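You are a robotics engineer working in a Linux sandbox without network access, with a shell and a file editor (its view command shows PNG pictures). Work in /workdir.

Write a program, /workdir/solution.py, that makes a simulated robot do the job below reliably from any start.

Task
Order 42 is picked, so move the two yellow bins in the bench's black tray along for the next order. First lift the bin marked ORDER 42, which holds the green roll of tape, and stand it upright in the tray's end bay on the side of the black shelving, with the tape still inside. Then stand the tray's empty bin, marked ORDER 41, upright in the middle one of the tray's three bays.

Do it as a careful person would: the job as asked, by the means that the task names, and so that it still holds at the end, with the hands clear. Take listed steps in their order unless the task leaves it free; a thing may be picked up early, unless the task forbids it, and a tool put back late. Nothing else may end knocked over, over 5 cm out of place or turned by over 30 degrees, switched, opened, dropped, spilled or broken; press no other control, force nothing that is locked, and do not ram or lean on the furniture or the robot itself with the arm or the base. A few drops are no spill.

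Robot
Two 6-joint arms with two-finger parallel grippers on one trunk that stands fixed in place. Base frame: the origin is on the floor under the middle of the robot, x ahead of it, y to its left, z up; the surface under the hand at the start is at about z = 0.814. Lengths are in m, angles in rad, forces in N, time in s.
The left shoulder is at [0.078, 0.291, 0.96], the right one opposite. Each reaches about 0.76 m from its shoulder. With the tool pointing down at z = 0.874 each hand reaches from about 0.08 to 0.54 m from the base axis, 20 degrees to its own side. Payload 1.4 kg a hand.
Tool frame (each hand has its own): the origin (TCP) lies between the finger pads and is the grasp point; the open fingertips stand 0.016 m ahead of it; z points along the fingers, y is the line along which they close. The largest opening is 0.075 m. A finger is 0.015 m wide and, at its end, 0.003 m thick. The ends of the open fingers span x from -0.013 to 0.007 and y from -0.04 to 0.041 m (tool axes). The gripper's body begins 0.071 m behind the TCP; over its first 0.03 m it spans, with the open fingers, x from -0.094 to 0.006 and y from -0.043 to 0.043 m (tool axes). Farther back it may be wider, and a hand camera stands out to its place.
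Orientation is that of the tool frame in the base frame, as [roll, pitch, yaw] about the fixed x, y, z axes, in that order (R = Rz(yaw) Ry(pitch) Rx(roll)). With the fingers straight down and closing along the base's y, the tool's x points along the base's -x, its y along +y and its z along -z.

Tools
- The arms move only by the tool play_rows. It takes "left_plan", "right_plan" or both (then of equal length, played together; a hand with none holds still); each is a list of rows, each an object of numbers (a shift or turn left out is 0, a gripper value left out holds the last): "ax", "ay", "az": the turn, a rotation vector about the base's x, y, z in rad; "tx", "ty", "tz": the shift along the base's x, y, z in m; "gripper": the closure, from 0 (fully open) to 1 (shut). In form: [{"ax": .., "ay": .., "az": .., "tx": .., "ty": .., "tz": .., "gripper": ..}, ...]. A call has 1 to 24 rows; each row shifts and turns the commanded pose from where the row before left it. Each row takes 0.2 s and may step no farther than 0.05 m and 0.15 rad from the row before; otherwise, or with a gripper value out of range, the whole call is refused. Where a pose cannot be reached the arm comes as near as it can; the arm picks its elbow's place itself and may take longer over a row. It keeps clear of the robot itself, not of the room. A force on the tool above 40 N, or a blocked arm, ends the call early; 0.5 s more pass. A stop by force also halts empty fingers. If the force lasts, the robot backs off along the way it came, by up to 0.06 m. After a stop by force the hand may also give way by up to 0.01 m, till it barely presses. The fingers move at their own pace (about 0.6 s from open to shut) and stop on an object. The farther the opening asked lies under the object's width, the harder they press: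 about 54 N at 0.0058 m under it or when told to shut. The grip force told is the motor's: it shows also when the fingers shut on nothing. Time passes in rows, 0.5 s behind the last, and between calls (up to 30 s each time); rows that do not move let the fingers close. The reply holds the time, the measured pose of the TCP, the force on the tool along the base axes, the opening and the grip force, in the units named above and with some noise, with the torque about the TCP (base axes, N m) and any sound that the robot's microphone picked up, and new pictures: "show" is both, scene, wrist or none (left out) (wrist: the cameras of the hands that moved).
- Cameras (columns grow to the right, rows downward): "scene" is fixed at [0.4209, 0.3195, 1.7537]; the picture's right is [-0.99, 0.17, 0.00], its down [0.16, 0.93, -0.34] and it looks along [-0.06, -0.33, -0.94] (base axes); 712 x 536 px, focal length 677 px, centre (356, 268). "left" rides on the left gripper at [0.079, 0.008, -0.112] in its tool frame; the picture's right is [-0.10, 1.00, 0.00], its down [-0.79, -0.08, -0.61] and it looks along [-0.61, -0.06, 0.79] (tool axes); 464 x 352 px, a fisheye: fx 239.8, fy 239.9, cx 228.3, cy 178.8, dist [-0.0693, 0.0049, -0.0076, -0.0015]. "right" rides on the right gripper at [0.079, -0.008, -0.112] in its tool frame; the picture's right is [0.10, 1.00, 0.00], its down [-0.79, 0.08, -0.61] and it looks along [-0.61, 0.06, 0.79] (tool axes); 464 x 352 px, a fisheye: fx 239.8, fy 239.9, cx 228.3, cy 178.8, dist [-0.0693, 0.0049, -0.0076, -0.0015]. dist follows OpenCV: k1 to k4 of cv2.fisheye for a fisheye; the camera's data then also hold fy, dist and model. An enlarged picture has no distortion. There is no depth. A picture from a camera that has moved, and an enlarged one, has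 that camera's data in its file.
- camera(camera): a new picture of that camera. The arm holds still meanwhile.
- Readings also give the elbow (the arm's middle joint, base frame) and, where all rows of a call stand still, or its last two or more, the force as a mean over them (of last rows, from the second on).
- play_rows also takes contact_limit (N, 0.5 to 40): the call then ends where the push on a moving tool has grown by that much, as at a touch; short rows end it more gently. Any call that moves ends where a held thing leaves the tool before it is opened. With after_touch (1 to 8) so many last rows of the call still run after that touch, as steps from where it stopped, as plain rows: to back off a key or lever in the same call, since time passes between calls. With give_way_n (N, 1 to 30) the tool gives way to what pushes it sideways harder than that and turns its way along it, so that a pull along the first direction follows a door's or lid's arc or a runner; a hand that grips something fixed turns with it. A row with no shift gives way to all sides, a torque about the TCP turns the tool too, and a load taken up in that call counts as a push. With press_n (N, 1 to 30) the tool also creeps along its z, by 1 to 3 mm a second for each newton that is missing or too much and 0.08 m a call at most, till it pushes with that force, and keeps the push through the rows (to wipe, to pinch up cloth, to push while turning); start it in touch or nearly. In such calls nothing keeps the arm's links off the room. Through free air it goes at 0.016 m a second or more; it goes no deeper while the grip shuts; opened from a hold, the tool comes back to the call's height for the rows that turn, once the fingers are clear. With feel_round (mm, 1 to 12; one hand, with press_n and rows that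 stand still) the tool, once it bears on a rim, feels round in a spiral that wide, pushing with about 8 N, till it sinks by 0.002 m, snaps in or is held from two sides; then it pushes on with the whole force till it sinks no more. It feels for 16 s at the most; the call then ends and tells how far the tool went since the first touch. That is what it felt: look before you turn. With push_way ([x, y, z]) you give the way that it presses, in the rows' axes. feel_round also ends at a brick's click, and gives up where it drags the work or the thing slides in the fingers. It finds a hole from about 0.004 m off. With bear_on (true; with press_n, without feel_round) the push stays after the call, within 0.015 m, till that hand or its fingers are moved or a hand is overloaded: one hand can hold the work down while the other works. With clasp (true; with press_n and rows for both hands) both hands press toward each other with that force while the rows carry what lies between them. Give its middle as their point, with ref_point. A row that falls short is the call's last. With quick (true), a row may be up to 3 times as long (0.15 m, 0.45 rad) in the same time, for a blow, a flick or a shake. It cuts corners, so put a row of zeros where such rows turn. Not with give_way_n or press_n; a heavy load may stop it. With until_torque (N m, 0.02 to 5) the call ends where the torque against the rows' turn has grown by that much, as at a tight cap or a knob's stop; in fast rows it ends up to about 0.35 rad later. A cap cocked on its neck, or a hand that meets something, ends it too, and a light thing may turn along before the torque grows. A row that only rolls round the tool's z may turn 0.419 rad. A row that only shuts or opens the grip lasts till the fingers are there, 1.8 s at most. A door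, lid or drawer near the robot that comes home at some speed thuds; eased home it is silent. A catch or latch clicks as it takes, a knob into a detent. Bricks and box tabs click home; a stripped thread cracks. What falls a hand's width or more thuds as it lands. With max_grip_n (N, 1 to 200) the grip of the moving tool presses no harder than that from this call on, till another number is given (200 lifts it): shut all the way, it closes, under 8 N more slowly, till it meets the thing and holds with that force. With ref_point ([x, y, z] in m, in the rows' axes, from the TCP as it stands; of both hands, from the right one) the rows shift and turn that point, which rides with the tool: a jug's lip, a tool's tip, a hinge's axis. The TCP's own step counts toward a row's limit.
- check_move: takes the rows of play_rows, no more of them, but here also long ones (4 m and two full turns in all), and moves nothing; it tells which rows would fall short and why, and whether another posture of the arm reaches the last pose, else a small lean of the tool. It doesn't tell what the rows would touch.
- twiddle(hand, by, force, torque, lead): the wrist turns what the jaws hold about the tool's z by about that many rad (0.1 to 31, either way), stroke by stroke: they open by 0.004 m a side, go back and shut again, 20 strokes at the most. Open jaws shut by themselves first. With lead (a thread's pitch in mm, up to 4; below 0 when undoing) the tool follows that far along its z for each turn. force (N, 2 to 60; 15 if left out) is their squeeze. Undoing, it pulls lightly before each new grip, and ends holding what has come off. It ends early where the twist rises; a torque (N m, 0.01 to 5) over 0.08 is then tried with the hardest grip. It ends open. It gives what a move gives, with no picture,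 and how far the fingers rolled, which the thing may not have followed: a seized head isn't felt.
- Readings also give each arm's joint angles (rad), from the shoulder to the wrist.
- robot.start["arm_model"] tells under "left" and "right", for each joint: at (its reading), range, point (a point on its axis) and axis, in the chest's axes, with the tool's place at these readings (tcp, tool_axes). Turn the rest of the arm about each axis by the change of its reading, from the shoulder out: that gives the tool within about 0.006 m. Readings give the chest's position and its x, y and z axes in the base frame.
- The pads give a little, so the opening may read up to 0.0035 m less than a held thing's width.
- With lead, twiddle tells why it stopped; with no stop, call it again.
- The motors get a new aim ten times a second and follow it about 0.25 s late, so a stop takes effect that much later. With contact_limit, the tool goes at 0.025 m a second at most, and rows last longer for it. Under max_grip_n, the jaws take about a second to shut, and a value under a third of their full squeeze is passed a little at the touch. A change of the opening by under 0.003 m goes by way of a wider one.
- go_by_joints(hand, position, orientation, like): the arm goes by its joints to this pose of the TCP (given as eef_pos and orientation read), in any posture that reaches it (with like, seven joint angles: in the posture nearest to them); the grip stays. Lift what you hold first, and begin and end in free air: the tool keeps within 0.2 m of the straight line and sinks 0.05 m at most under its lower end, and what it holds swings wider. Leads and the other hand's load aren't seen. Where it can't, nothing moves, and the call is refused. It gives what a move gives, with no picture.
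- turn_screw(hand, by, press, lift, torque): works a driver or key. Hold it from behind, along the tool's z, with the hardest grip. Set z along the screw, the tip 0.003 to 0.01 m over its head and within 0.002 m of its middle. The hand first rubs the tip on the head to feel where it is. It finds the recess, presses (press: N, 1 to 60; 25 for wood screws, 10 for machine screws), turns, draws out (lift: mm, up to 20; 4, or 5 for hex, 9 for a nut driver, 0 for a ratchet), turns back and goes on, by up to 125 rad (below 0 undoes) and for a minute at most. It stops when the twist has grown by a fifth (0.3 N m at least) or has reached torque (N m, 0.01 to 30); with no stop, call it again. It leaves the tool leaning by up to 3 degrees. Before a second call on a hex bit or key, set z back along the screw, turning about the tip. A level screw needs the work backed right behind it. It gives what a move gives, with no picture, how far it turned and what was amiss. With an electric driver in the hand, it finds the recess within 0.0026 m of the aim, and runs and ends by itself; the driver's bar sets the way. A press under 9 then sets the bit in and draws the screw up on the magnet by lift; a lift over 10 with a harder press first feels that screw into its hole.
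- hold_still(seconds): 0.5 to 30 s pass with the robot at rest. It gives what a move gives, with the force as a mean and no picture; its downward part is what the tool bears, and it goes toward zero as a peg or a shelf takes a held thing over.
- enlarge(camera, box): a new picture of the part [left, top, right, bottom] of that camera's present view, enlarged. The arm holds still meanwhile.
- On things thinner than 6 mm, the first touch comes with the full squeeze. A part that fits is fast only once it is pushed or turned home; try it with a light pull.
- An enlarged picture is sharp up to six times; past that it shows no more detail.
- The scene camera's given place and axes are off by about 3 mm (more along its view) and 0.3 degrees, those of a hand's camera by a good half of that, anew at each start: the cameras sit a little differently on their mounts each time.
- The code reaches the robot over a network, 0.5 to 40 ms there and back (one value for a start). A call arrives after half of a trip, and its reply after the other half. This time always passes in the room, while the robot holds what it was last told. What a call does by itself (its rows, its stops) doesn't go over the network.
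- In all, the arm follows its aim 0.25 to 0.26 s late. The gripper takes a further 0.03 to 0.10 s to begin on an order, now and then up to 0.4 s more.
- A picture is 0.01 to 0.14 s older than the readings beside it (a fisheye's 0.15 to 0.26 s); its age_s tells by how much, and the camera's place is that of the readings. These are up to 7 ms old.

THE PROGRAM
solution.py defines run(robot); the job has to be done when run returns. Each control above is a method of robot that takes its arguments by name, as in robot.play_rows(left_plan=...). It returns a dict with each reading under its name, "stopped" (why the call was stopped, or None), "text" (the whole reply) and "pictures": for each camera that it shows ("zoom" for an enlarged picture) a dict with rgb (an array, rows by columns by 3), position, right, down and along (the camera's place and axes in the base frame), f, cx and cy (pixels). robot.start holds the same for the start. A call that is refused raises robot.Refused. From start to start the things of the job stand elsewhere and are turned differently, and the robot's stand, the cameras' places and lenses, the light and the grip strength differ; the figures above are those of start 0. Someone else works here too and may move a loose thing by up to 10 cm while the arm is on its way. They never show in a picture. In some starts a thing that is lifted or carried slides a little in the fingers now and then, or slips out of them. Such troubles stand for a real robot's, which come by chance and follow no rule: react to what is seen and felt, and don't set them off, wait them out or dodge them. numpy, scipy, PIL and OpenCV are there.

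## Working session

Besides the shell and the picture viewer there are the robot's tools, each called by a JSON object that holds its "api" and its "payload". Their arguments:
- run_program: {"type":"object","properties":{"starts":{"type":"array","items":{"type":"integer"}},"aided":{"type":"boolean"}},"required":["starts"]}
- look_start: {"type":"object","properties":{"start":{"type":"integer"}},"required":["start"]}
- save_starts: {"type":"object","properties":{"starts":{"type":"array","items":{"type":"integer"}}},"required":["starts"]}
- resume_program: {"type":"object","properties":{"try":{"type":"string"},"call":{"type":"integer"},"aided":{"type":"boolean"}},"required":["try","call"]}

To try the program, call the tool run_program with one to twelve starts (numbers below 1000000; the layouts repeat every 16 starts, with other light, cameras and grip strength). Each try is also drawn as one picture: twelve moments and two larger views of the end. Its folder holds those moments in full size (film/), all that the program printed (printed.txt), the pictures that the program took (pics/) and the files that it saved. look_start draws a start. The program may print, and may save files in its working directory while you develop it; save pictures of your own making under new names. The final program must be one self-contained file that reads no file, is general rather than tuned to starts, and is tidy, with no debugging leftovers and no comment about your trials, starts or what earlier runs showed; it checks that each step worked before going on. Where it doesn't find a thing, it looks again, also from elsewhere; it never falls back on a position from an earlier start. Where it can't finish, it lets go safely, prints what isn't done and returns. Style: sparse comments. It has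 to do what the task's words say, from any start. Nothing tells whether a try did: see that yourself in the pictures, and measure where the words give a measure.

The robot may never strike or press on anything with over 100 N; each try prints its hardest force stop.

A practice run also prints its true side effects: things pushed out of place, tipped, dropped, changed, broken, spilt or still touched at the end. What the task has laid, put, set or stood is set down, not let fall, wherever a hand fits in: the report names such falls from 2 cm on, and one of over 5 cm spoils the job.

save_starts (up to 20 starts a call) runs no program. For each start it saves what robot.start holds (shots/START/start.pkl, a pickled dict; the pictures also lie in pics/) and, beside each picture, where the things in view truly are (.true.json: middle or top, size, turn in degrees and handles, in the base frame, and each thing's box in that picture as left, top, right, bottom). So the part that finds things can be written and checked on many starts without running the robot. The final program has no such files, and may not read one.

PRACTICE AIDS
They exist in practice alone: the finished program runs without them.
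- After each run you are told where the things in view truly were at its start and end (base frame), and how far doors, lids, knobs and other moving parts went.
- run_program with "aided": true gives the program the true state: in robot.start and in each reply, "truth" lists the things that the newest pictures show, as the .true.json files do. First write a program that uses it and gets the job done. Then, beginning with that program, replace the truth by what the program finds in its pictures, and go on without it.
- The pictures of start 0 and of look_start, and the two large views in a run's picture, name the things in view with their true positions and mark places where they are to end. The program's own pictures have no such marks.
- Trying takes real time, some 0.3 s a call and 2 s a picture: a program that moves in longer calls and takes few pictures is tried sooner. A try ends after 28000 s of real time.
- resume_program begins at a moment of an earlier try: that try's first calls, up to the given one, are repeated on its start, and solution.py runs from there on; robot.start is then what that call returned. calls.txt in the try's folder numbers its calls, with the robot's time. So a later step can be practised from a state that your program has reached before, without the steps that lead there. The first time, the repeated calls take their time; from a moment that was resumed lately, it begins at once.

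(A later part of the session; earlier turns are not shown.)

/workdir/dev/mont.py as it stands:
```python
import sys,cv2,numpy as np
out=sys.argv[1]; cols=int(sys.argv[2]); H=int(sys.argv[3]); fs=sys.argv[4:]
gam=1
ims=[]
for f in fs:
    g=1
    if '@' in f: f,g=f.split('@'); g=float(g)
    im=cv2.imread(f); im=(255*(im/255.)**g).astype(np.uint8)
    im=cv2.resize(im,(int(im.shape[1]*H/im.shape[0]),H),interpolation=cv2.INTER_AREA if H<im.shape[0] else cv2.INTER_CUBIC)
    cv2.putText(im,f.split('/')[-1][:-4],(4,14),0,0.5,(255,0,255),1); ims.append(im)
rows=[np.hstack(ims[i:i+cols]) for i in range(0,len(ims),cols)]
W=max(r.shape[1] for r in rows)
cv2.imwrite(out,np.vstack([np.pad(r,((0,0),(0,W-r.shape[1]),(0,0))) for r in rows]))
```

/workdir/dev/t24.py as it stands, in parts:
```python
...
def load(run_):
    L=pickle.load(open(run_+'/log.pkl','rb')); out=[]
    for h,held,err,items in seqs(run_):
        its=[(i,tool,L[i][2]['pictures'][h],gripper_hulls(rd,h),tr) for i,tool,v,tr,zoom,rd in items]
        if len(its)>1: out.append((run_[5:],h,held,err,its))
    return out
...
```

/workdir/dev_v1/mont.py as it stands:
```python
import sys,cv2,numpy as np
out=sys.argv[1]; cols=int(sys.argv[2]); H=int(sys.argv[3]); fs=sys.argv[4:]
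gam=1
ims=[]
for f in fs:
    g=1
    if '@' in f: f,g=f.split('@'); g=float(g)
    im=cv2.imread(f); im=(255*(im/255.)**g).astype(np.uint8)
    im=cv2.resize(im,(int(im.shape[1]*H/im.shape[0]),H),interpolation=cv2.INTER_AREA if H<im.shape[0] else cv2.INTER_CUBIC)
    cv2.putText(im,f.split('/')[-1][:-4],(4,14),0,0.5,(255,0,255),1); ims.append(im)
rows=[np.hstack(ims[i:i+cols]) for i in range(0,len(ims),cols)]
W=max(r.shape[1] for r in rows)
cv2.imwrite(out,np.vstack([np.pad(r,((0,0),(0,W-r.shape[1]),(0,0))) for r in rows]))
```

View /workdir/runs/024_start4111/film.png

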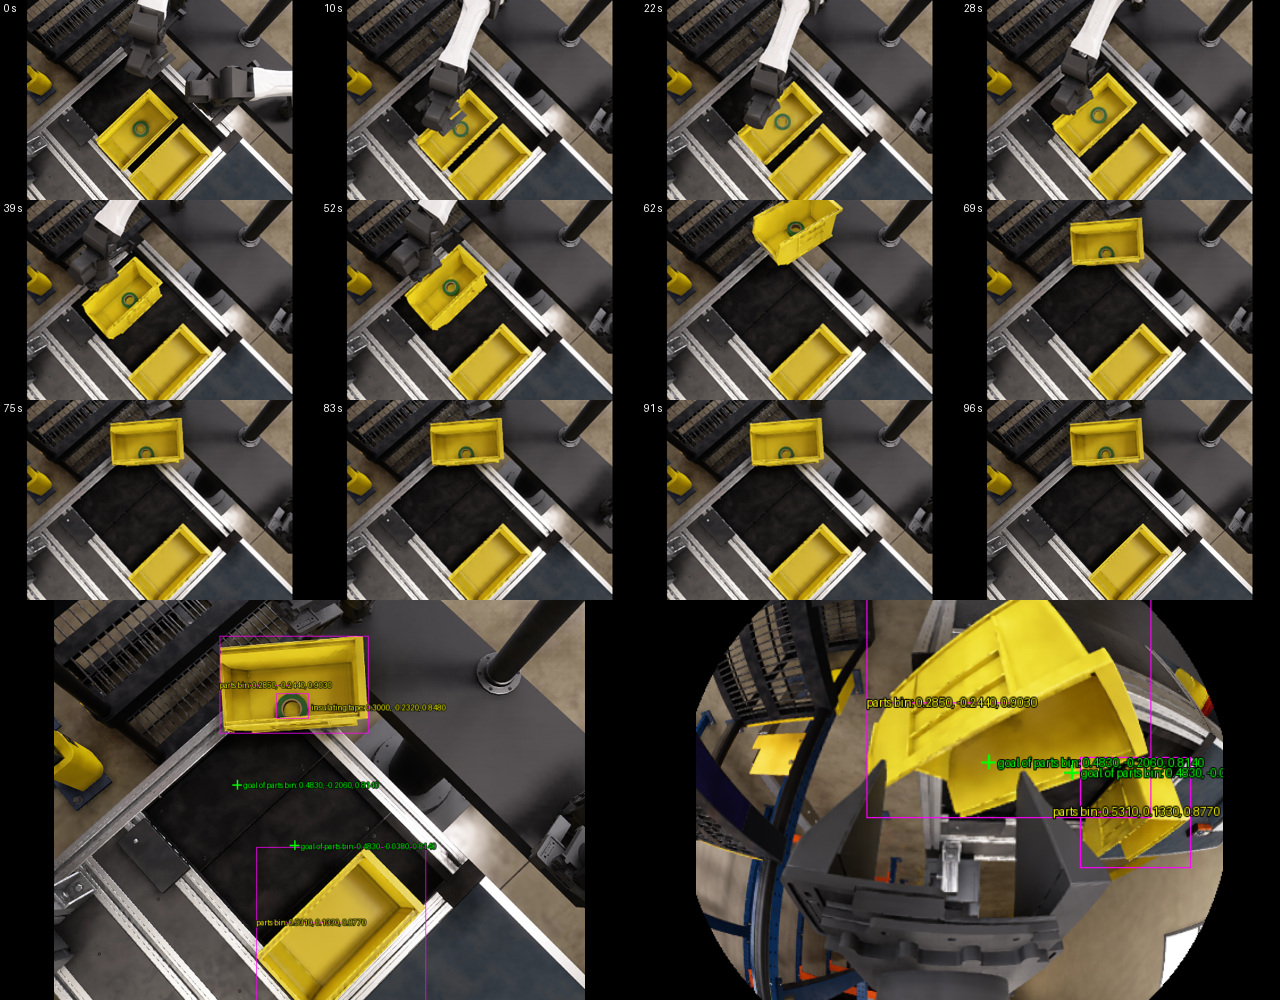

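```bash
cd /workdir; cat dev/vision.py
```

```text
"""Move two parts bins one bay along their tray, each carried by a side wall."""
import cv2
import numpy as np
from scipy.optimize import least_squares
from scipy.spatial.transform import Rotation

FULL, EMPTY = "ORDER 42", "ORDER 41"
FLOOR = 0.814
CARRY = 0.032
LEG = 0.047
GRIP_DEPTH = 0.025
LEAST_DEPTH = 0.008
MOST_SAG = np.radians(6.5)
WALL_GAP = (0.006, 0.022)
TAPE_SEEN = 1e-4
SURE = 0.6  # share of an outline
MOST_TRIES = 7
FAST, SLOW, GENTLE = 0.03, 0.012, 0.006  # metres a row

# Tray, from its middle: x runs along a bay, y across the three bays.
BAY_PITCH = 0.1685
BAY_HALF = np.array([0.163, 0.079])
DIVIDER_TOP = 0.014
RAIL_TOP = 0.018
RAIL_WIDTH = 0.045
TRAY_X = (-0.181, 0.168)
TRAY_Y = (-0.2515, 0.2515)

# Bin, from the middle of its underside: x toward its low front, z up.
BIN_HEIGHT = 0.127
BIN_WALL = 0.0655
BIN_FOOT = np.array([[x, y, 0.0] for x in (-0.119, 0.094) for y in (-0.0657, 0.0657)])
BIN_UNDERSIDE = np.array([[x, y, 0.0] for x in np.linspace(-0.113, 0.088, 5) for y in np.linspace(-0.06, 0.06, 31)])
# Convex outlines in (x, z), each with the spans of y that it fills, in mm.
BIN_PARTS = [
    ([(-119, 0), (94, 0), (94, 4), (-119, 4)], [(-65.7, 65.7)]),
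    ([(-118.5, 0), (-116, 0), (-116, 122), (-118.5, 122)], [(-62, 62)]),
    ([(-134.5, 117), (-120, 117), (-120, 127), (-134.5, 127)], [(-71.2, 71.2)]),
    ([(-118.5, 2), (94, 2), (125, 24), (133, 68), (117, 123), (-118.5, 123)], [(-62.3, -60.3), (60.3, 62.3)]),
    ([(-120, 117), (118, 117), (118, 120), (-120, 120)], [(-71.2, -62.3), (62.3, 71.2)]),
    ([(-120, 117), (118, 117), (119, 127), (-120, 127)], [(-71.2, -68.5), (68.5, 71.2)]),
    ([(94, 2), (125, 24), (123, 25), (92.7, 4)], [(-62, 62)]),
    ([(125, 24), (134.5, 68), (129, 68), (123, 25)], [(-65.7, 65.7)]),
    ([(134.5, 68), (119.5, 120), (116, 120), (131, 68)], [(-67.5, -62.3), (62.3, 67.5)]),
]
BIN_CREASES = [
    ((92.7, -55, 4), (92.7, 55, 4)), ((-116, -55, 4), (-116, 55, 4)),
    ((-105, -60.3, 4), (90, -60.3, 4)), ((-105, 60.3, 4), (90, 60.3, 4)),
    ((-110, -60.3, 123), (110, -60.3, 123)), ((-110, 60.3, 123), (110, 60.3, 123)),
    ((-120, -55, 127), (-120, 55, 127)),
]
# How a bin may have sunk, rolled and pitched in the fingers, in spreads.
SLIDES = [(0, 0, -sink, roll, pitch, 0) for sink in range(4) for roll in (-1, 0, 1) for pitch in range(-3, 4)
          if sink + abs(roll) + abs(pitch) <= 4]
# The least contrast of each kind of edge, and how much it counts in a fit.
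EDGE_KINDS = {"outline": (0.12, 1.0), "crease": (0.03, 0.5), "rail": (0.3, 1.0)}


class Setback(Exception):
    """A step did not work; the bins have to be looked at anew."""


# ---------------------------------------------------------------- geometry

def frame(position=(0, 0, 0), turn=(0, 0, 0)):
    pose = np.eye(4)
    pose[:3, :3] = Rotation.from_rotvec(turn).as_matrix()
    pose[:3, 3] = position
    return pose


def place(pose, points):
    return np.asarray(points, float) @ pose[:3, :3].T + pose[:3, 3]


def turn_between(start, end):
    return Rotation.from_matrix(end[:3, :3] @ start[:3, :3].T).as_rotvec()


def nudged(pose, step, pivot):
    """The pose turned by step[3:] about the pivot and shifted by step[:3]."""
    return frame(pivot + step[:3], step[3:]) @ frame(-pivot) @ pose


def shifted(pose, step):
    return nudged(pose, step, pose[:3, 3])


def difference(start, end):
    return np.r_[end[:3, 3] - start[:3, 3], turn_between(start, end)]


def tilt_of(pose):
    return np.arccos(np.clip(pose[2, 2], -1, 1))


def raised(pose, height):
    return frame((0, 0, height)) @ pose


def levelled(pose):
    return frame(pose[:3, 3], (0, 0, np.arctan2(pose[1, 0], pose[0, 0])))


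def clearance(tray, pose):
    """How high a bin's underside is over the tray's floor, dividers and rails."""
    points = place(np.linalg.inv(tray) @ pose, BIN_UNDERSIDE)
    x, y = np.abs(points[:, :2]).T
    on_rail = (x > BAY_HALF[0]) | (y > BAY_PITCH + BAY_HALF[1])
    on_divider = (y > BAY_HALF[1]) & (y < BAY_PITCH - BAY_HALF[1])
    return (points[:, 2] - np.select([on_rail, on_divider], [RAIL_TOP, DIVIDER_TOP])).min()


def unit(vectors):
    return vectors / np.maximum(np.linalg.norm(vectors, axis=-1, keepdims=True), 1e-12)


def along_lines(lines, spacing):
    """Evenly spread points on line segments, and the lines' directions there."""
    points, ways = [], []
    for a, b in np.asarray(lines, float):
        count = int(np.linalg.norm(b - a) / spacing + 0.5)
        for share in (np.arange(count) + 0.5) / max(count, 1):
            points.append(a + share * (b - a))
            ways.append(unit(b - a))
    return np.array(points), np.array(ways)


class BinShape:
    def __init__(self):
        self.solids, edges = [], []
        for outline, spans in BIN_PARTS:
            for low, high in spans:
                near = np.array([(x, low, z) for x, z in outline]) / 1000
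                far = np.array([(x, high, z) for x, z in outline]) / 1000
                sides = unit(np.cross([0, 1, 0], np.roll(near, -1, 0) - near))
                self.solids.append((np.vstack([sides, [0, -1, 0], [0, 1, 0]]),
                                    np.r_[(sides * near).sum(1), -near[0, 1], far[0, 1]]))
                edges += [*zip(near, far), *zip(near, np.roll(near, -1, 0)), *zip(far, np.roll(far, -1, 0))]
        self.edges = along_lines(edges, 0.007)
        self.creases = along_lines(np.array(BIN_CREASES) / 1000, 0.007)

    def first_hit(self, poses, eye, points):
        """Where rays from the eye first meet a bin, with 1 standing for the given points."""
        first = np.full(len(points), np.inf)
        for pose in poses:
            origin = (eye - pose[:3, 3]) @ pose[:3, :3]
            rays = (points - eye) @ pose[:3, :3]
            for normals, offsets in self.solids:
                rate = normals @ rays.T + 1e-15
                at = (offsets - normals @ origin)[:, None] / rate
                enter = np.where(rate < 0, at, 0).max(0)
                leave = np.where(rate > 0, at, np.inf).min(0)
                first = np.where(enter < leave, np.minimum(first, enter), first)
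        return first


BIN = BinShape()


# ------------------------------------------------------------------ vision

class View:
    """One picture, its camera and the part of it that the robot hides."""

    def __init__(self, picture, robot_hulls=()):
        self.eye = np.array(picture["position"], float)
        self.axes = np.array([picture["right"], picture["down"], picture["along"]], float)
        self.focal = np.array([picture["f"], picture.get("fy", picture["f"])], float)
        self.centre = np.array([picture["cx"], picture["cy"]], float) - 0.5
        self.dist = picture.get("dist")
        self.slack = max(2.5, 0.0025 * self.focal[0])
        rgb = cv2.GaussianBlur(np.asarray(picture["rgb"], np.float32), (0, 0), 0.6)
        red, green, blue = rgb[..., 0], rgb[..., 1], rgb[..., 2]
        chroma = np.minimum(red, green) - blue
        self.green = (green > 1.25 * red + 6) & (green > 1.05 * blue + 6)
        self.yellow = np.clip((chroma / (rgb.max(2) + 40) - 0.12) / 0.25, 0, 1) * ~self.green
        self.chroma = np.maximum(chroma, 0) / max(np.percentile(chroma, 95), 60)
        self.light = np.log(rgb.mean(2) + 20)
        self.paint = np.log((red + green) / 2 * self.yellow + 40).astype(np.float32)
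        self.free = np.ones(red.shape, np.float32)
        if self.dist is not None:
            rows, columns = np.indices(red.shape)
            self.free[np.hypot(columns - self.centre[0], rows - self.centre[1]) > 0.95 * self.focal[0]] = 0
        for hull in robot_hulls:
            cv2.fillConvexPoly(self.free, cv2.convexHull(np.rint(self.project(hull)).astype(np.int32)), 0)

    def project(self, points):
        local = (np.asarray(points) - self.eye) @ self.axes.T
        if self.dist is None:
            return self.centre + self.focal * local[..., :2] / np.maximum(local[..., 2:], 0.02)
        angle = np.minimum(np.arctan2(np.linalg.norm(local[..., :2], axis=-1), local[..., 2]), 1.35)
        return self.centre + self.focal * unit(local[..., :2]) * self.fisheye_radius(angle)[..., None]

    def fisheye_radius(self, angle):
        return angle * np.polyval([*self.dist[::-1], 1], angle ** 2)

    def fisheye_rays(self, pixels):
        flat, angles = (pixels - self.centre) / self.focal, np.linspace(0, 1.35, 100)
        angle = np.interp(np.linalg.norm(flat, axis=1), self.fisheye_radius(angles), angles)
        return np.c_[unit(flat) * np.sin(angle)[:, None], np.cos(angle)] @ self.axes

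    def reliefs(self):
        """The light and shade on yellow things, coarse and fine, with their contrast evened out."""
        def smooth(image, blur):
            return cv2.GaussianBlur(image, (0, 0), blur)

        for blur in (3, 1.2):
            fine, coarse = (smooth(self.paint * self.free, b) / np.maximum(smooth(self.free, b), 1e-3)
                            for b in (blur, 2.5 * blur))
            relief = (fine - coarse) * self.free
            yield relief / np.sqrt(smooth(relief ** 2, 4 * blur) + 0.02 ** 2)

    @staticmethod
    def read(image, pixels):
        pixels = np.asarray(pixels, np.float32)
        grid = pixels if pixels.ndim == 3 else pixels[None]
        values = cv2.remap(image.astype(np.float32), grid[..., 0], grid[..., 1], cv2.INTER_LINEAR)
        return values.reshape(pixels.shape[:-1])

    def from_above(self, image, origin, half, cell):
        """The image as a map of the xy plane of a frame, indexed by x and y."""
        x, y = (np.arange(-round(h / cell), round(h / cell) + 1) * cell for h in half)
        grid = np.stack(np.meshgrid(x, y, [0.0], indexing="ij"), -1)[:, :, 0]
        return self.read(image, self.project(place(origin, grid))), grid

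    def steps_across(self, kind, points, across, reach):
        """Pixel normals at the points, and the place and height of the best edge of that kind along each."""
        pixels = self.project(points)
        normals = unit(self.project(points + 1e-4 * across) - pixels)
        offsets = np.arange(-reach - 4, reach + 4.1, 0.5)
        lines = pixels[:, None] + offsets[None, :, None] * normals[:, None]
        kernel = np.array([[0.1, 0.15, 0.25, 0.3, 0.2, 0, -0.2, -0.3, -0.25, -0.15, -0.1]], np.float32)
        drop = cv2.filter2D(self.read(self.chroma if kind == "outline" else self.light, lines), -1, kernel)
        if kind == "crease":
            drop = np.abs(drop)
        peak = (drop >= np.roll(drop, 1, 1)) & (drop >= np.roll(drop, -1, 1)) & (np.abs(offsets) <= reach)
        peak &= cv2.erode(self.read(self.free, lines), np.ones((1, 9))) > 0.9
        if kind == "outline":
            yellow = self.read(self.yellow, lines)
            peak &= np.roll(yellow, 4, 1) - np.roll(yellow, -7, 1) > 0.25
        best = (drop * peak * (1 - 0.5 * np.abs(offsets) / reach)).argmax(1)
        rows = np.arange(len(best))
        return normals, lines[rows, best], (drop * peak)[rows, best]


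def seen_edges(view, pose, others, samples):
    """Those of the bin's samples that the camera sees, each with a step of one pixel across its edge."""
    points, ways = place(pose, samples[0]), samples[1] @ pose[:3, :3].T
    keep = view.read(view.free, view.project(points)) > 0.9
    points, ways = points[keep], ways[keep]
    distance = np.linalg.norm(points - view.eye, axis=1)
    keep = BIN.first_hit([pose, *others], view.eye, points) > 1 - 0.002 / distance
    across = unit(np.cross(ways, points - view.eye)) * (distance / view.focal[0])[:, None]
    return points[keep], across[keep]


def bin_outline(view, pose, others):
    """Points where the bin borders on its background, each with the way out."""
    points, across = seen_edges(view, pose, others, BIN.edges)
    points, across = np.vstack([points, points]), np.vstack([across, -across])
    for pixels, on_bin in ((0.2, False), (-0.2, True), (3, False), (-2, True)):
        keep = np.isfinite(BIN.first_hit([pose, *others], view.eye, points + pixels * across)) == on_bin
        points, across = points[keep], across[keep]
    return points, unit(across)


def adjust(view, pose, prior, matches, scale):
    """Robust Gauss-Newton steps that draw matched points of a body to their pixels."""
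    prior_pose, pivot, spread = prior
    points, normals, targets, trust = (np.concatenate(part) for part in zip(*matches))
    noise = np.maximum(0.0025 * view.focal[0] / np.linalg.norm(points - view.eye, axis=1), 3.0)
    local = place(np.linalg.inv(pose), points)
    anchor = place(np.linalg.inv(prior_pose), pivot)

    def misses(candidate):
        return ((view.project(place(candidate, local)) - targets) * normals).sum(1)

    for _ in range(4):
        centre = place(pose, anchor)
        miss = misses(pose)
        slope = np.stack([(misses(nudged(pose, 1e-5 * e, centre)) - miss) / 1e-5 for e in np.eye(6)], 1)
        weighted = slope.T * trust / noise ** 2 / (1 + (miss / scale) ** 2) ** 2
        drift = np.r_[centre - pivot, turn_between(prior_pose, pose)]
        step = np.linalg.solve(weighted @ slope + np.diag(spread ** -2.0),
                               -weighted @ miss - drift / spread ** 2)
        pose = nudged(pose, step, centre)
    return pose


def match(view, kind, points, across, reach):
    """Pairs points with edges of the picture; also gives the share that lies on its edge already."""
    least, trust = EDGE_KINDS[kind]
    normals, targets, height = view.steps_across(kind, points, across, reach)
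    near = np.linalg.norm(targets - view.project(points), axis=1) < view.slack
    return (points, normals, targets, trust * (height > least)), np.mean(near & (height > least))


def fit_bin(view, pose, prior, others, reach):
    """The nearest fitting pose of a bin, with the shares of its outline and its creases that were found."""
    outline_share = crease_share = 0.0
    spans = np.maximum(reach * np.array([1, 1, 0.7, 0.5, 0.35, 0.25, 0, 0]), round(view.slack + 1.5))
    for step, span in enumerate(spans):
        points, across = bin_outline(view, pose, others)
        if len(points) < 15:
            return pose, 0.0, 0.0
        pairs, outline_share = match(view, "outline", points, across, span)
        matches = [pairs]
        points, across = seen_edges(view, pose, others, BIN.creases)
        if step > 0 and len(points):
            pairs, crease_share = match(view, "crease", points, unit(across), span)
            matches.append(pairs)
        pose = adjust(view, pose, prior, matches, max(0.6 * span, 2.5))
    return pose, outline_share, crease_share


def best_fit(view, prior, others, reach):
    """The best of the fits that begin at the expected pose and round about it, with its outline's share."""
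    guess, pivot, spread = prior
    anchor = place(np.linalg.inv(guess), pivot)
    steps = np.diag(spread)[spread > (0.002, 0.002, 0.002, 0.01, 0.01, 0.01)]
    best = (-np.inf, guess, 0.0)
    for step in np.vstack([np.zeros(6), steps, -steps]):
        pose, outline_share, crease_share = fit_bin(view, nudged(guess, step, pivot), prior, others, reach)
        drift = np.r_[place(pose, anchor) - pivot, turn_between(guess, pose)] / spread
        score = outline_share + 0.4 * crease_share - 0.004 * drift @ drift
        if score > best[0]:
            best = (score, pose, outline_share)
        if score > 1.3:
            break
    return best[1:]


def spreads(shift, lift, tilt, yaw):
    return np.array([shift, shift, lift, *np.radians([tilt, tilt, yaw])])


def tray_edges():
    """The rails' inner edges, each point with the way into the tray."""
    (x0, x1), (y0, y1) = TRAY_X, TRAY_Y
    corners = np.array([(x0, y0, RAIL_TOP), (x1, y0, RAIL_TOP), (x1, y1, RAIL_TOP), (x0, y1, RAIL_TOP)])
    points, ways = along_lines(list(zip(corners, np.roll(corners, -1, 0))), 0.006)
    return points, np.cross([0, 0, 1], ways)


def find_tray(view):
    """The dark tray within its bright rails: its pose and the share of its edge that was found."""
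    cell = 0.004
    x, y = np.meshgrid(np.arange(-60, 61) * cell, np.arange(-78, 79) * cell, indexing="ij")
    outside = np.max([TRAY_X[0] - x, x - TRAY_X[1], TRAY_Y[0] - y, y - TRAY_Y[1]], 0)
    rail, dark = (outside > 0) & (outside < RAIL_WIDTH), (outside < 0) & (outside > -0.06)
    template = (rail / rail.sum() - dark / dark.sum()).astype(np.float32)
    usable = view.free * (cv2.dilate(view.yellow, np.ones((5, 5))) < 0.6)
    contrast = cv2.GaussianBlur((view.light - np.median(view.light)) * usable, (0, 0), 1.0)
    best = (-np.inf, None)
    for yaw in np.radians(np.arange(-30, 31, 2)):
        origin = frame((0.45, 0, FLOOR + RAIL_TOP), (0, 0, yaw))
        top, grid = view.from_above(contrast, origin, (0.32, 0.4), cell)
        score = cv2.filter2D(top, -1, template, borderType=cv2.BORDER_CONSTANT)
        at = np.unravel_index(score.argmax(), score.shape)
        if score[at] > best[0]:
            best = (score[at], origin @ frame(grid[at] - [0, 0, RAIL_TOP]))
    pose, share = best[1], 0.0
    prior = (pose, pose[:3, 3].copy(), spreads(0.02, 1e-4, 0.01, 3))
    local, inward = tray_edges()
    for reach in (8, 6, 4, 4):
        points, across = place(pose, local), inward @ pose[:3, :3].T
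        keep = view.read(usable, view.project(points)) > 0.9
        if keep.sum() < 40:
            return pose, 0.0
        pairs, share = match(view, "rail", points[keep], across[keep], reach)
        pose = adjust(view, pose, prior, [pairs], 0.5 * reach)
    return pose, share


def find_bins(view, tray):
    """The rough poses of two bins in or on the tray."""
    cell = 0.004
    x, y = np.meshgrid(np.arange(-40, 41) * cell, np.arange(-24, 25) * cell, indexing="ij")
    outside = np.max([-0.1345 - x, x - 0.125, np.abs(y) - 0.071], 0)
    template = (1.0 * (outside < 0) - 0.7 * ((outside > 0) & (outside < 0.02))).astype(np.float32)
    origin = tray @ frame((0, 0, BIN_HEIGHT))
    top, grid = view.from_above(view.yellow * view.free, origin, (0.3, 0.4), cell)
    poses = []
    for _ in range(2):
        score = cv2.filter2D(top, -1, template, borderType=cv2.BORDER_CONSTANT)
        score[(np.abs(grid[..., 0]) > 0.14) | (np.abs(grid[..., 1]) > 0.28)] = -np.inf
        at = grid[np.unravel_index(score.argmax(), score.shape)]
        poses.append(tray @ frame(at))
        top[np.all(np.abs(grid - at)[..., :2] < (0.15, 0.078), -1)] = 0
    for k in (0, 1, 0):
        poses[k] = best_fit(view, (poses[k], poses[k][:3, 3], spreads(0.02, 5e-4, 0.1, 8)), [poses[1 - k]], 20)[0]
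    return poses


def resting_pose(view, tray, rough, other):
    """A bin's pose, be it flat on the tray or propped on a divider or rail, and its outline's share."""
    pose = best_fit(view, (rough, place(rough, (0, 0, BIN_HEIGHT)), spreads(0.01, 0.008, 7, 4)), [other], 24)[0]
    level = tilt_of(pose) < np.radians(2.5)
    pose = levelled(pose) if level else pose
    pose = raised(pose, -clearance(tray, pose))
    return best_fit(view, (pose, pose[:3, 3], spreads(0.006, 5e-4, 0.1 if level else 1, 2)), [other], 12)


def tape_area(view, pose):
    """How much green, in square metres, lies low within the bin."""
    top, _ = view.from_above(view.green * view.free, pose @ frame((0, 0, 0.02)), (0.125, 0.06), 0.002)
    return top.sum() * 0.002 ** 2


class Likeness:
    """What a hand's camera shows of a bin whose pose is known, to tell later how it has slid in the fingers."""

    def __init__(self, view, pose):
        off_tape = cv2.erode(1 - view.green.astype(np.uint8), np.ones((31, 31)))
        usable = (view.free * off_tape)[::2, ::2] > 0
        rays = view.fisheye_rays(2.0 * np.argwhere(usable)[:, ::-1])
        depth = np.full(usable.shape, np.inf, np.float32)
        depth[usable] = BIN.first_hit([pose], view.eye, view.eye + rays)
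        # An edge belongs to the nearer of the two surfaces that meet in it.
        depth = np.minimum(cv2.erode(depth, np.ones((3, 3)))[usable], 1)
        points = place(np.linalg.inv(pose), view.eye + rays * depth[:, None])
        reliefs = list(view.reliefs())
        marked = cv2.dilate(np.abs(reliefs[-1]), np.ones((5, 5)))[::2, ::2][usable] > 0.6
        # The gripped wall is seen edge-on and changes its looks, so only the other half of the bin counts.
        keep = marked & (depth < 1) & (points[:, 1] * place(np.linalg.inv(pose), view.eye)[1] < 0)
        if keep.sum() < 200:
            raise Setback("the hand's camera does not show the bin")
        self.points = points[keep]
        self.values = [relief[::2, ::2][usable][keep] for relief in reliefs]

    def find(self, view, prior):
        """The bin's pose in a later view, and how well the two pictures then agree."""
        guess, pivot, spread = prior
        levels = [(relief, np.gradient(relief), values) for relief, values in zip(view.reliefs(), self.values)]

        def pixels(step):
            return view.project(place(nudged(guess, step * spread, pivot), self.points))

        best = (0.0, guess)
        for step in np.array(SLIDES, float):
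            at = pixels(step)
            flow = np.stack([(pixels(step + 1e-3 * e) - at) / 1e-3 for e in np.eye(6)], -1)
            for relief, (down, right), values in levels:
                for _ in range(6):
                    miss = view.read(relief, at) - values
                    slope = view.read(right, at) * flow[:, 0].T + view.read(down, at) * flow[:, 1].T
                    weights = (view.read(view.free, at) > 0.9) / len(at)
                    weighted = 100 * slope * weights / np.hypot(1, miss / 0.5)
                    step -= np.linalg.solve(weighted @ slope.T + np.eye(6), weighted @ miss + step)
                    at = pixels(step)
            if weights.sum() > 0.4:
                (a, both), (_, b) = np.cov(view.read(relief, at), values, aweights=weights)
                agreement = both / np.sqrt(a * b + 1e-9) - 0.01 * step @ step
                if agreement > best[0]:
                    best = (agreement, nudged(guess, step * spread, pivot))
        return best[1], best[0]
```

```bash
cd /workdir; python3 - <<'E'
import pickle,numpy as np
L=pickle.load(open('runs/024_start4111/log.pkl','rb'))
for i in range(31,48):
    n,kw,r=L[i]
    if n!='play_rows': continue
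    print('----',i,{k:(v if not k.endswith('plan') else v[0]) for k,v in kw.items()})
    print(r['stopped'], r['right_finger_gap'], r['right_grasp_force'], r['right_force'])
    print([l for l in r['text'].split('\n') if not l.startswith(('left','right','chest','time'))][:6])
E
ls runs/024_start4111/pics runs/024_start4111/film
```

```text
---- 31 {'right_plan': {'tx': -0.0007511015179403582, 'ty': -0.005517782199095191, 'tz': -7.475515013472899e-05, 'ax': -0.00021623300225801498, 'ay': 0.0005039261542644209, 'az': -8.990753883998974e-05}}
None 0.0102 57.8 [5.7, 2.0, -1.0]
[]
---- 32 {'right_plan': {'gripper': 0.7}}
None 0.022 0.4 [2.7, 1.9, -0.3]
[]
---- 33 {'right_plan': {'tx': 0.0, 'ty': 0.0, 'tz': 0.003, 'ax': 0.0, 'ay': 0.0, 'az': 0.0}}
None 0.022 0.0 [-5.2, -0.7, -3.7]
[]
---- 34 {'right_plan': {'gripper': 1.0}}
None 0.0 43.7 [-1.0, -1.1, -1.7]
[]
---- 35 {'right_plan': {'tx': -0.0012788545562015807, 'ty': -0.004185142874276043, 'tz': -0.0038290973524731653, 'ax': -0.003929942771255017, 'ay': 0.006414848071596904, 'az': -0.0005653533764345979}}
None 0.0 43.6 [3.8, 2.3, 1.7]
[]
---- 36 {'right_plan': {'tx': -0.00013462546744189564, 'ty': -0.0003621714491312489, 'tz': -0.0005149168229678036, 'ax': -0.0019555870279291945, 'ay': 0.001417913283854452, 'az': 0.0003866112289449207}}
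None 0.0 43.5 [2.1, 0.2, 1.4]
[]
---- 37 {'right_plan': {'gripper': 0.4}}
None 0.0 0.0 [1.9, 1.5, -0.3]
[]
---- 38 {'right_plan': {'tx': -0.003255347314349892, 'ty': 0.00031872319479391703, 'tz': 0.006460594783095006, 'ax': 9.792232116270357e-05, 'ay': -0.0005877106252888106, 'az': -0.0001213413057475232}}
None 0.0 0.0 [-4.0, -0.2, -5.8]
[]
---- 39 {'right_plan': {'gripper': 0.0}}
None 0.0004 0.0 [-2.5, -1.9, -4.7]
[]
---- 40 {'right_plan': {'tx': -0.012975916508242535, 'ty': -0.003205555555555557, 'tz': 0.0019907219053739585, 'ax': -0.0036293755645280556, 'ay': -0.001339241980021918, 'az': -0.0012708599771051106}}
None 0.0004 0.0 [2.2, 2.2, -0.4]
[]
---- 44 {'left_plan': {'tx': -0.012500000000000004, 'ty': 0.0062500000000000056, 'tz': 0.0, 'ax': 5.238619999148394e-19, 'ay': -1.9319027349571835e-17, 'az': 2.867469104514584e-19}}
None 0.0005 0.2 [1.7, 1.5, -1.0]
[]
---- 45 {'right_plan': {'tx': -0.012500000000000004, 'ty': -0.0062500000000000056, 'tz': 0.0, 'ax': -6.871214391311471e-19, 'ay': -8.764736323624936e-19, 'az': 3.1537906247589885e-19}}
None 0.0004 0.0 [8.1, 3.8, 3.6]
['the right upper arm leant on something, up to 9 N']
---- 46 {'right_plan': {'tx': 0.0, 'ty': 0.0, 'tz': 0.0, 'ax': 0.0, 'ay': -8.764736323624936e-19, 'az': 1.444447458290427e-34}}
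None 0.0482 9.3 [0.0, -4.9, -0.2]
['the right upper arm leant on something, up to 7 N']
runs/024_start4111/film:
00_0s.png
01_10s.png
02_22s.png
03_28s.png
04_39s.png
05_52s.png
06_62s.png
07_69s.png
08_75s.png
09_83s.png
10_91s.png
11_96s.png

runs/024_start4111/pics:
000_left.json
000_left.png
000_right.json
000_right.png
000_scene.json
000_scene.png
003_scene.json
003_scene.png
004_zoom.json
004_zoom.png
005_zoom.json
005_zoom.png
007_right.json
007_right.png
008_zoom.json
008_zoom.png
012_right.json
012_right.png
013_zoom.json
013_zoom.png
018_right.json
018_right.png
024_right.json
024_right.png
025_zoom.json
025_zoom.png
028_right.json
028_right.png
029_zoom.json
029_zoom.png
033_right.json
033_right.png
034_zoom.json
034_zoom.png
049_scene.json
049_scene.png
050_zoom.json
050_zoom.png
051_zoom.json
051_zoom.png
056_scene.json
056_scene.png
057_zoom.json
057_zoom.png
058_zoom.json
058_zoom.png
062_scene.json
062_scene.png
064_left.json
064_left.png
067_zoom.json
067_zoom.png
069_right.json
069_right.png
071_zoom.json
071_zoom.png
075_scene.json
075_scene.png
077_left.json
077_left.png
081_zoom.json
081_zoom.png
083_right.json
083_right.png
086_zoom.json
086_zoom.png
```

```bash
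cd /workdir; R=runs/024_start4111; python3 dev/mont.py m.png 3 420 $R/pics/033_right.png $R/film/04_39s.png $R/film/05_52s.png $R/film/06_62s.png $R/pics/049_scene.png $R/pics/050_zoom.png; python3 - <<'E'
import pickle,numpy as np
L=pickle.load(open('runs/024_start4111/log.pkl','rb'))
for i in (34,37,39):
    print(L[i][2]['text'])
E
```

```text
time: 36.1
left_eef_pos: [0.2211, 0.2827, 1.0407]
left_orientation: [3.133, 0.435, -3.141]
left_force: [0.6, 0.1, 1.2]
left_mean force: [0.8, -0.66, 1.23]
left_wrist_torque: [0.02, 0.06, 0.04]
left_finger_gap: 0.0751
left_grasp_force: 0.0
left_joint angles: [0.141, -0.604, 0.0, 2.007, 1.309, 1.639, 0.129]
left_elbow: [-0.0701, 0.3172, 1.177]
right_eef_pos: [0.4869, -0.1989, 0.973]
right_orientation: [3.047, 0.441, 3.128]
right_force: [-1.0, -1.1, -1.7]
right_mean force: [-1.76, 0.01, -2.75]
right_wrist_torque: [-0.04, -0.06, -0.03]
right_finger_gap: 0.0
right_grasp_force: 43.7
right_joint angles: [0.213, 0.391, 0.0, 1.405, 0.895, 1.576, 0.206]
right_elbow: [0.1755, -0.2726, 1.2034]
right joints allow a turn about the tool's z of: [1.92, -2.269]
chest position: [-0.0001, 0.0, 0.9599]
chest axes: [[1.0, 0.0, 0.0], [0.0, 1.0, 0.0], [0.0, 0.0, 1.0]]
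time: 44.6
left_eef_pos: [0.2211, 0.2828, 1.0406]
left_orientation: [3.135, 0.435, -3.14]
left_force: [0.3, -0.9, 0.7]
left_mean force: [0.57, -0.64, 0.97]
left_wrist_torque: [0.02, -0.03, 0.04]
left_finger_gap: 0.0751
left_grasp_force: 0.0
left_joint angles: [0.141, -0.606, 0.0, 2.009, 1.309, 1.639, 0.129]
left_elbow: [-0.0701, 0.3172, 1.177]
right_eef_pos: [0.4795, -0.2223, 0.9523]
right_orientation: [3.07, 0.412, 3.135]
right_force: [1.9, 1.5, -0.3]
right_mean force: [1.74, 0.63, 1.07]
right_wrist_torque: [-0.03, 0.03, -0.15]
right_finger_gap: 0.0
right_grasp_force: 0.0
right_joint angles: [0.166, 0.377, 0.0, 1.497, 0.85, 1.569, 0.159]
right_elbow: [0.175, -0.2814, 1.2043]
right joints allow a turn about the tool's z of: [1.92, -2.269]
chest position: [-0.0001, 0.0, 0.9599]
chest axes: [[1.0, 0.0, 0.0], [0.0, 1.0, 0.0], [0.0, 0.0, 1.0]]
time: 52.3
left_eef_pos: [0.2211, 0.2828, 1.0405]
left_orientation: [3.135, 0.435, -3.141]
left_force: [1.6, 0.6, 1.6]
left_mean force: [0.59, -0.57, 0.74]
left_wrist_torque: [0.02, 0.03, 0.04]
left_finger_gap: 0.0751
left_grasp_force: 0.0
left_joint angles: [0.141, -0.606, 0.0, 2.009, 1.309, 1.639, 0.129]
left_elbow: [-0.0701, 0.3172, 1.177]
right_eef_pos: [0.4489, -0.227, 0.9908]
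right_orientation: [3.1, 0.368, -3.138]
right_force: [-2.5, -1.9, -4.7]
right_mean force: [1.19, 0.01, -3.57]
right_wrist_torque: [-0.2, -0.03, 0.03]
right_finger_gap: 0.0004
right_grasp_force: 0.0
right_joint angles: [0.176, 0.298, 0.0, 1.44, 1.033, 1.592, 0.162]
right_elbow: [0.1571, -0.282, 1.2127]
right joints allow a turn about the tool's z of: [1.92, -2.269]
chest position: [-0.0001, 0.0, 0.9599]
chest axes: [[1.0, 0.0, 0.0], [0.0, 1.0, 0.0], [0.0, 0.0, 1.0]]
```

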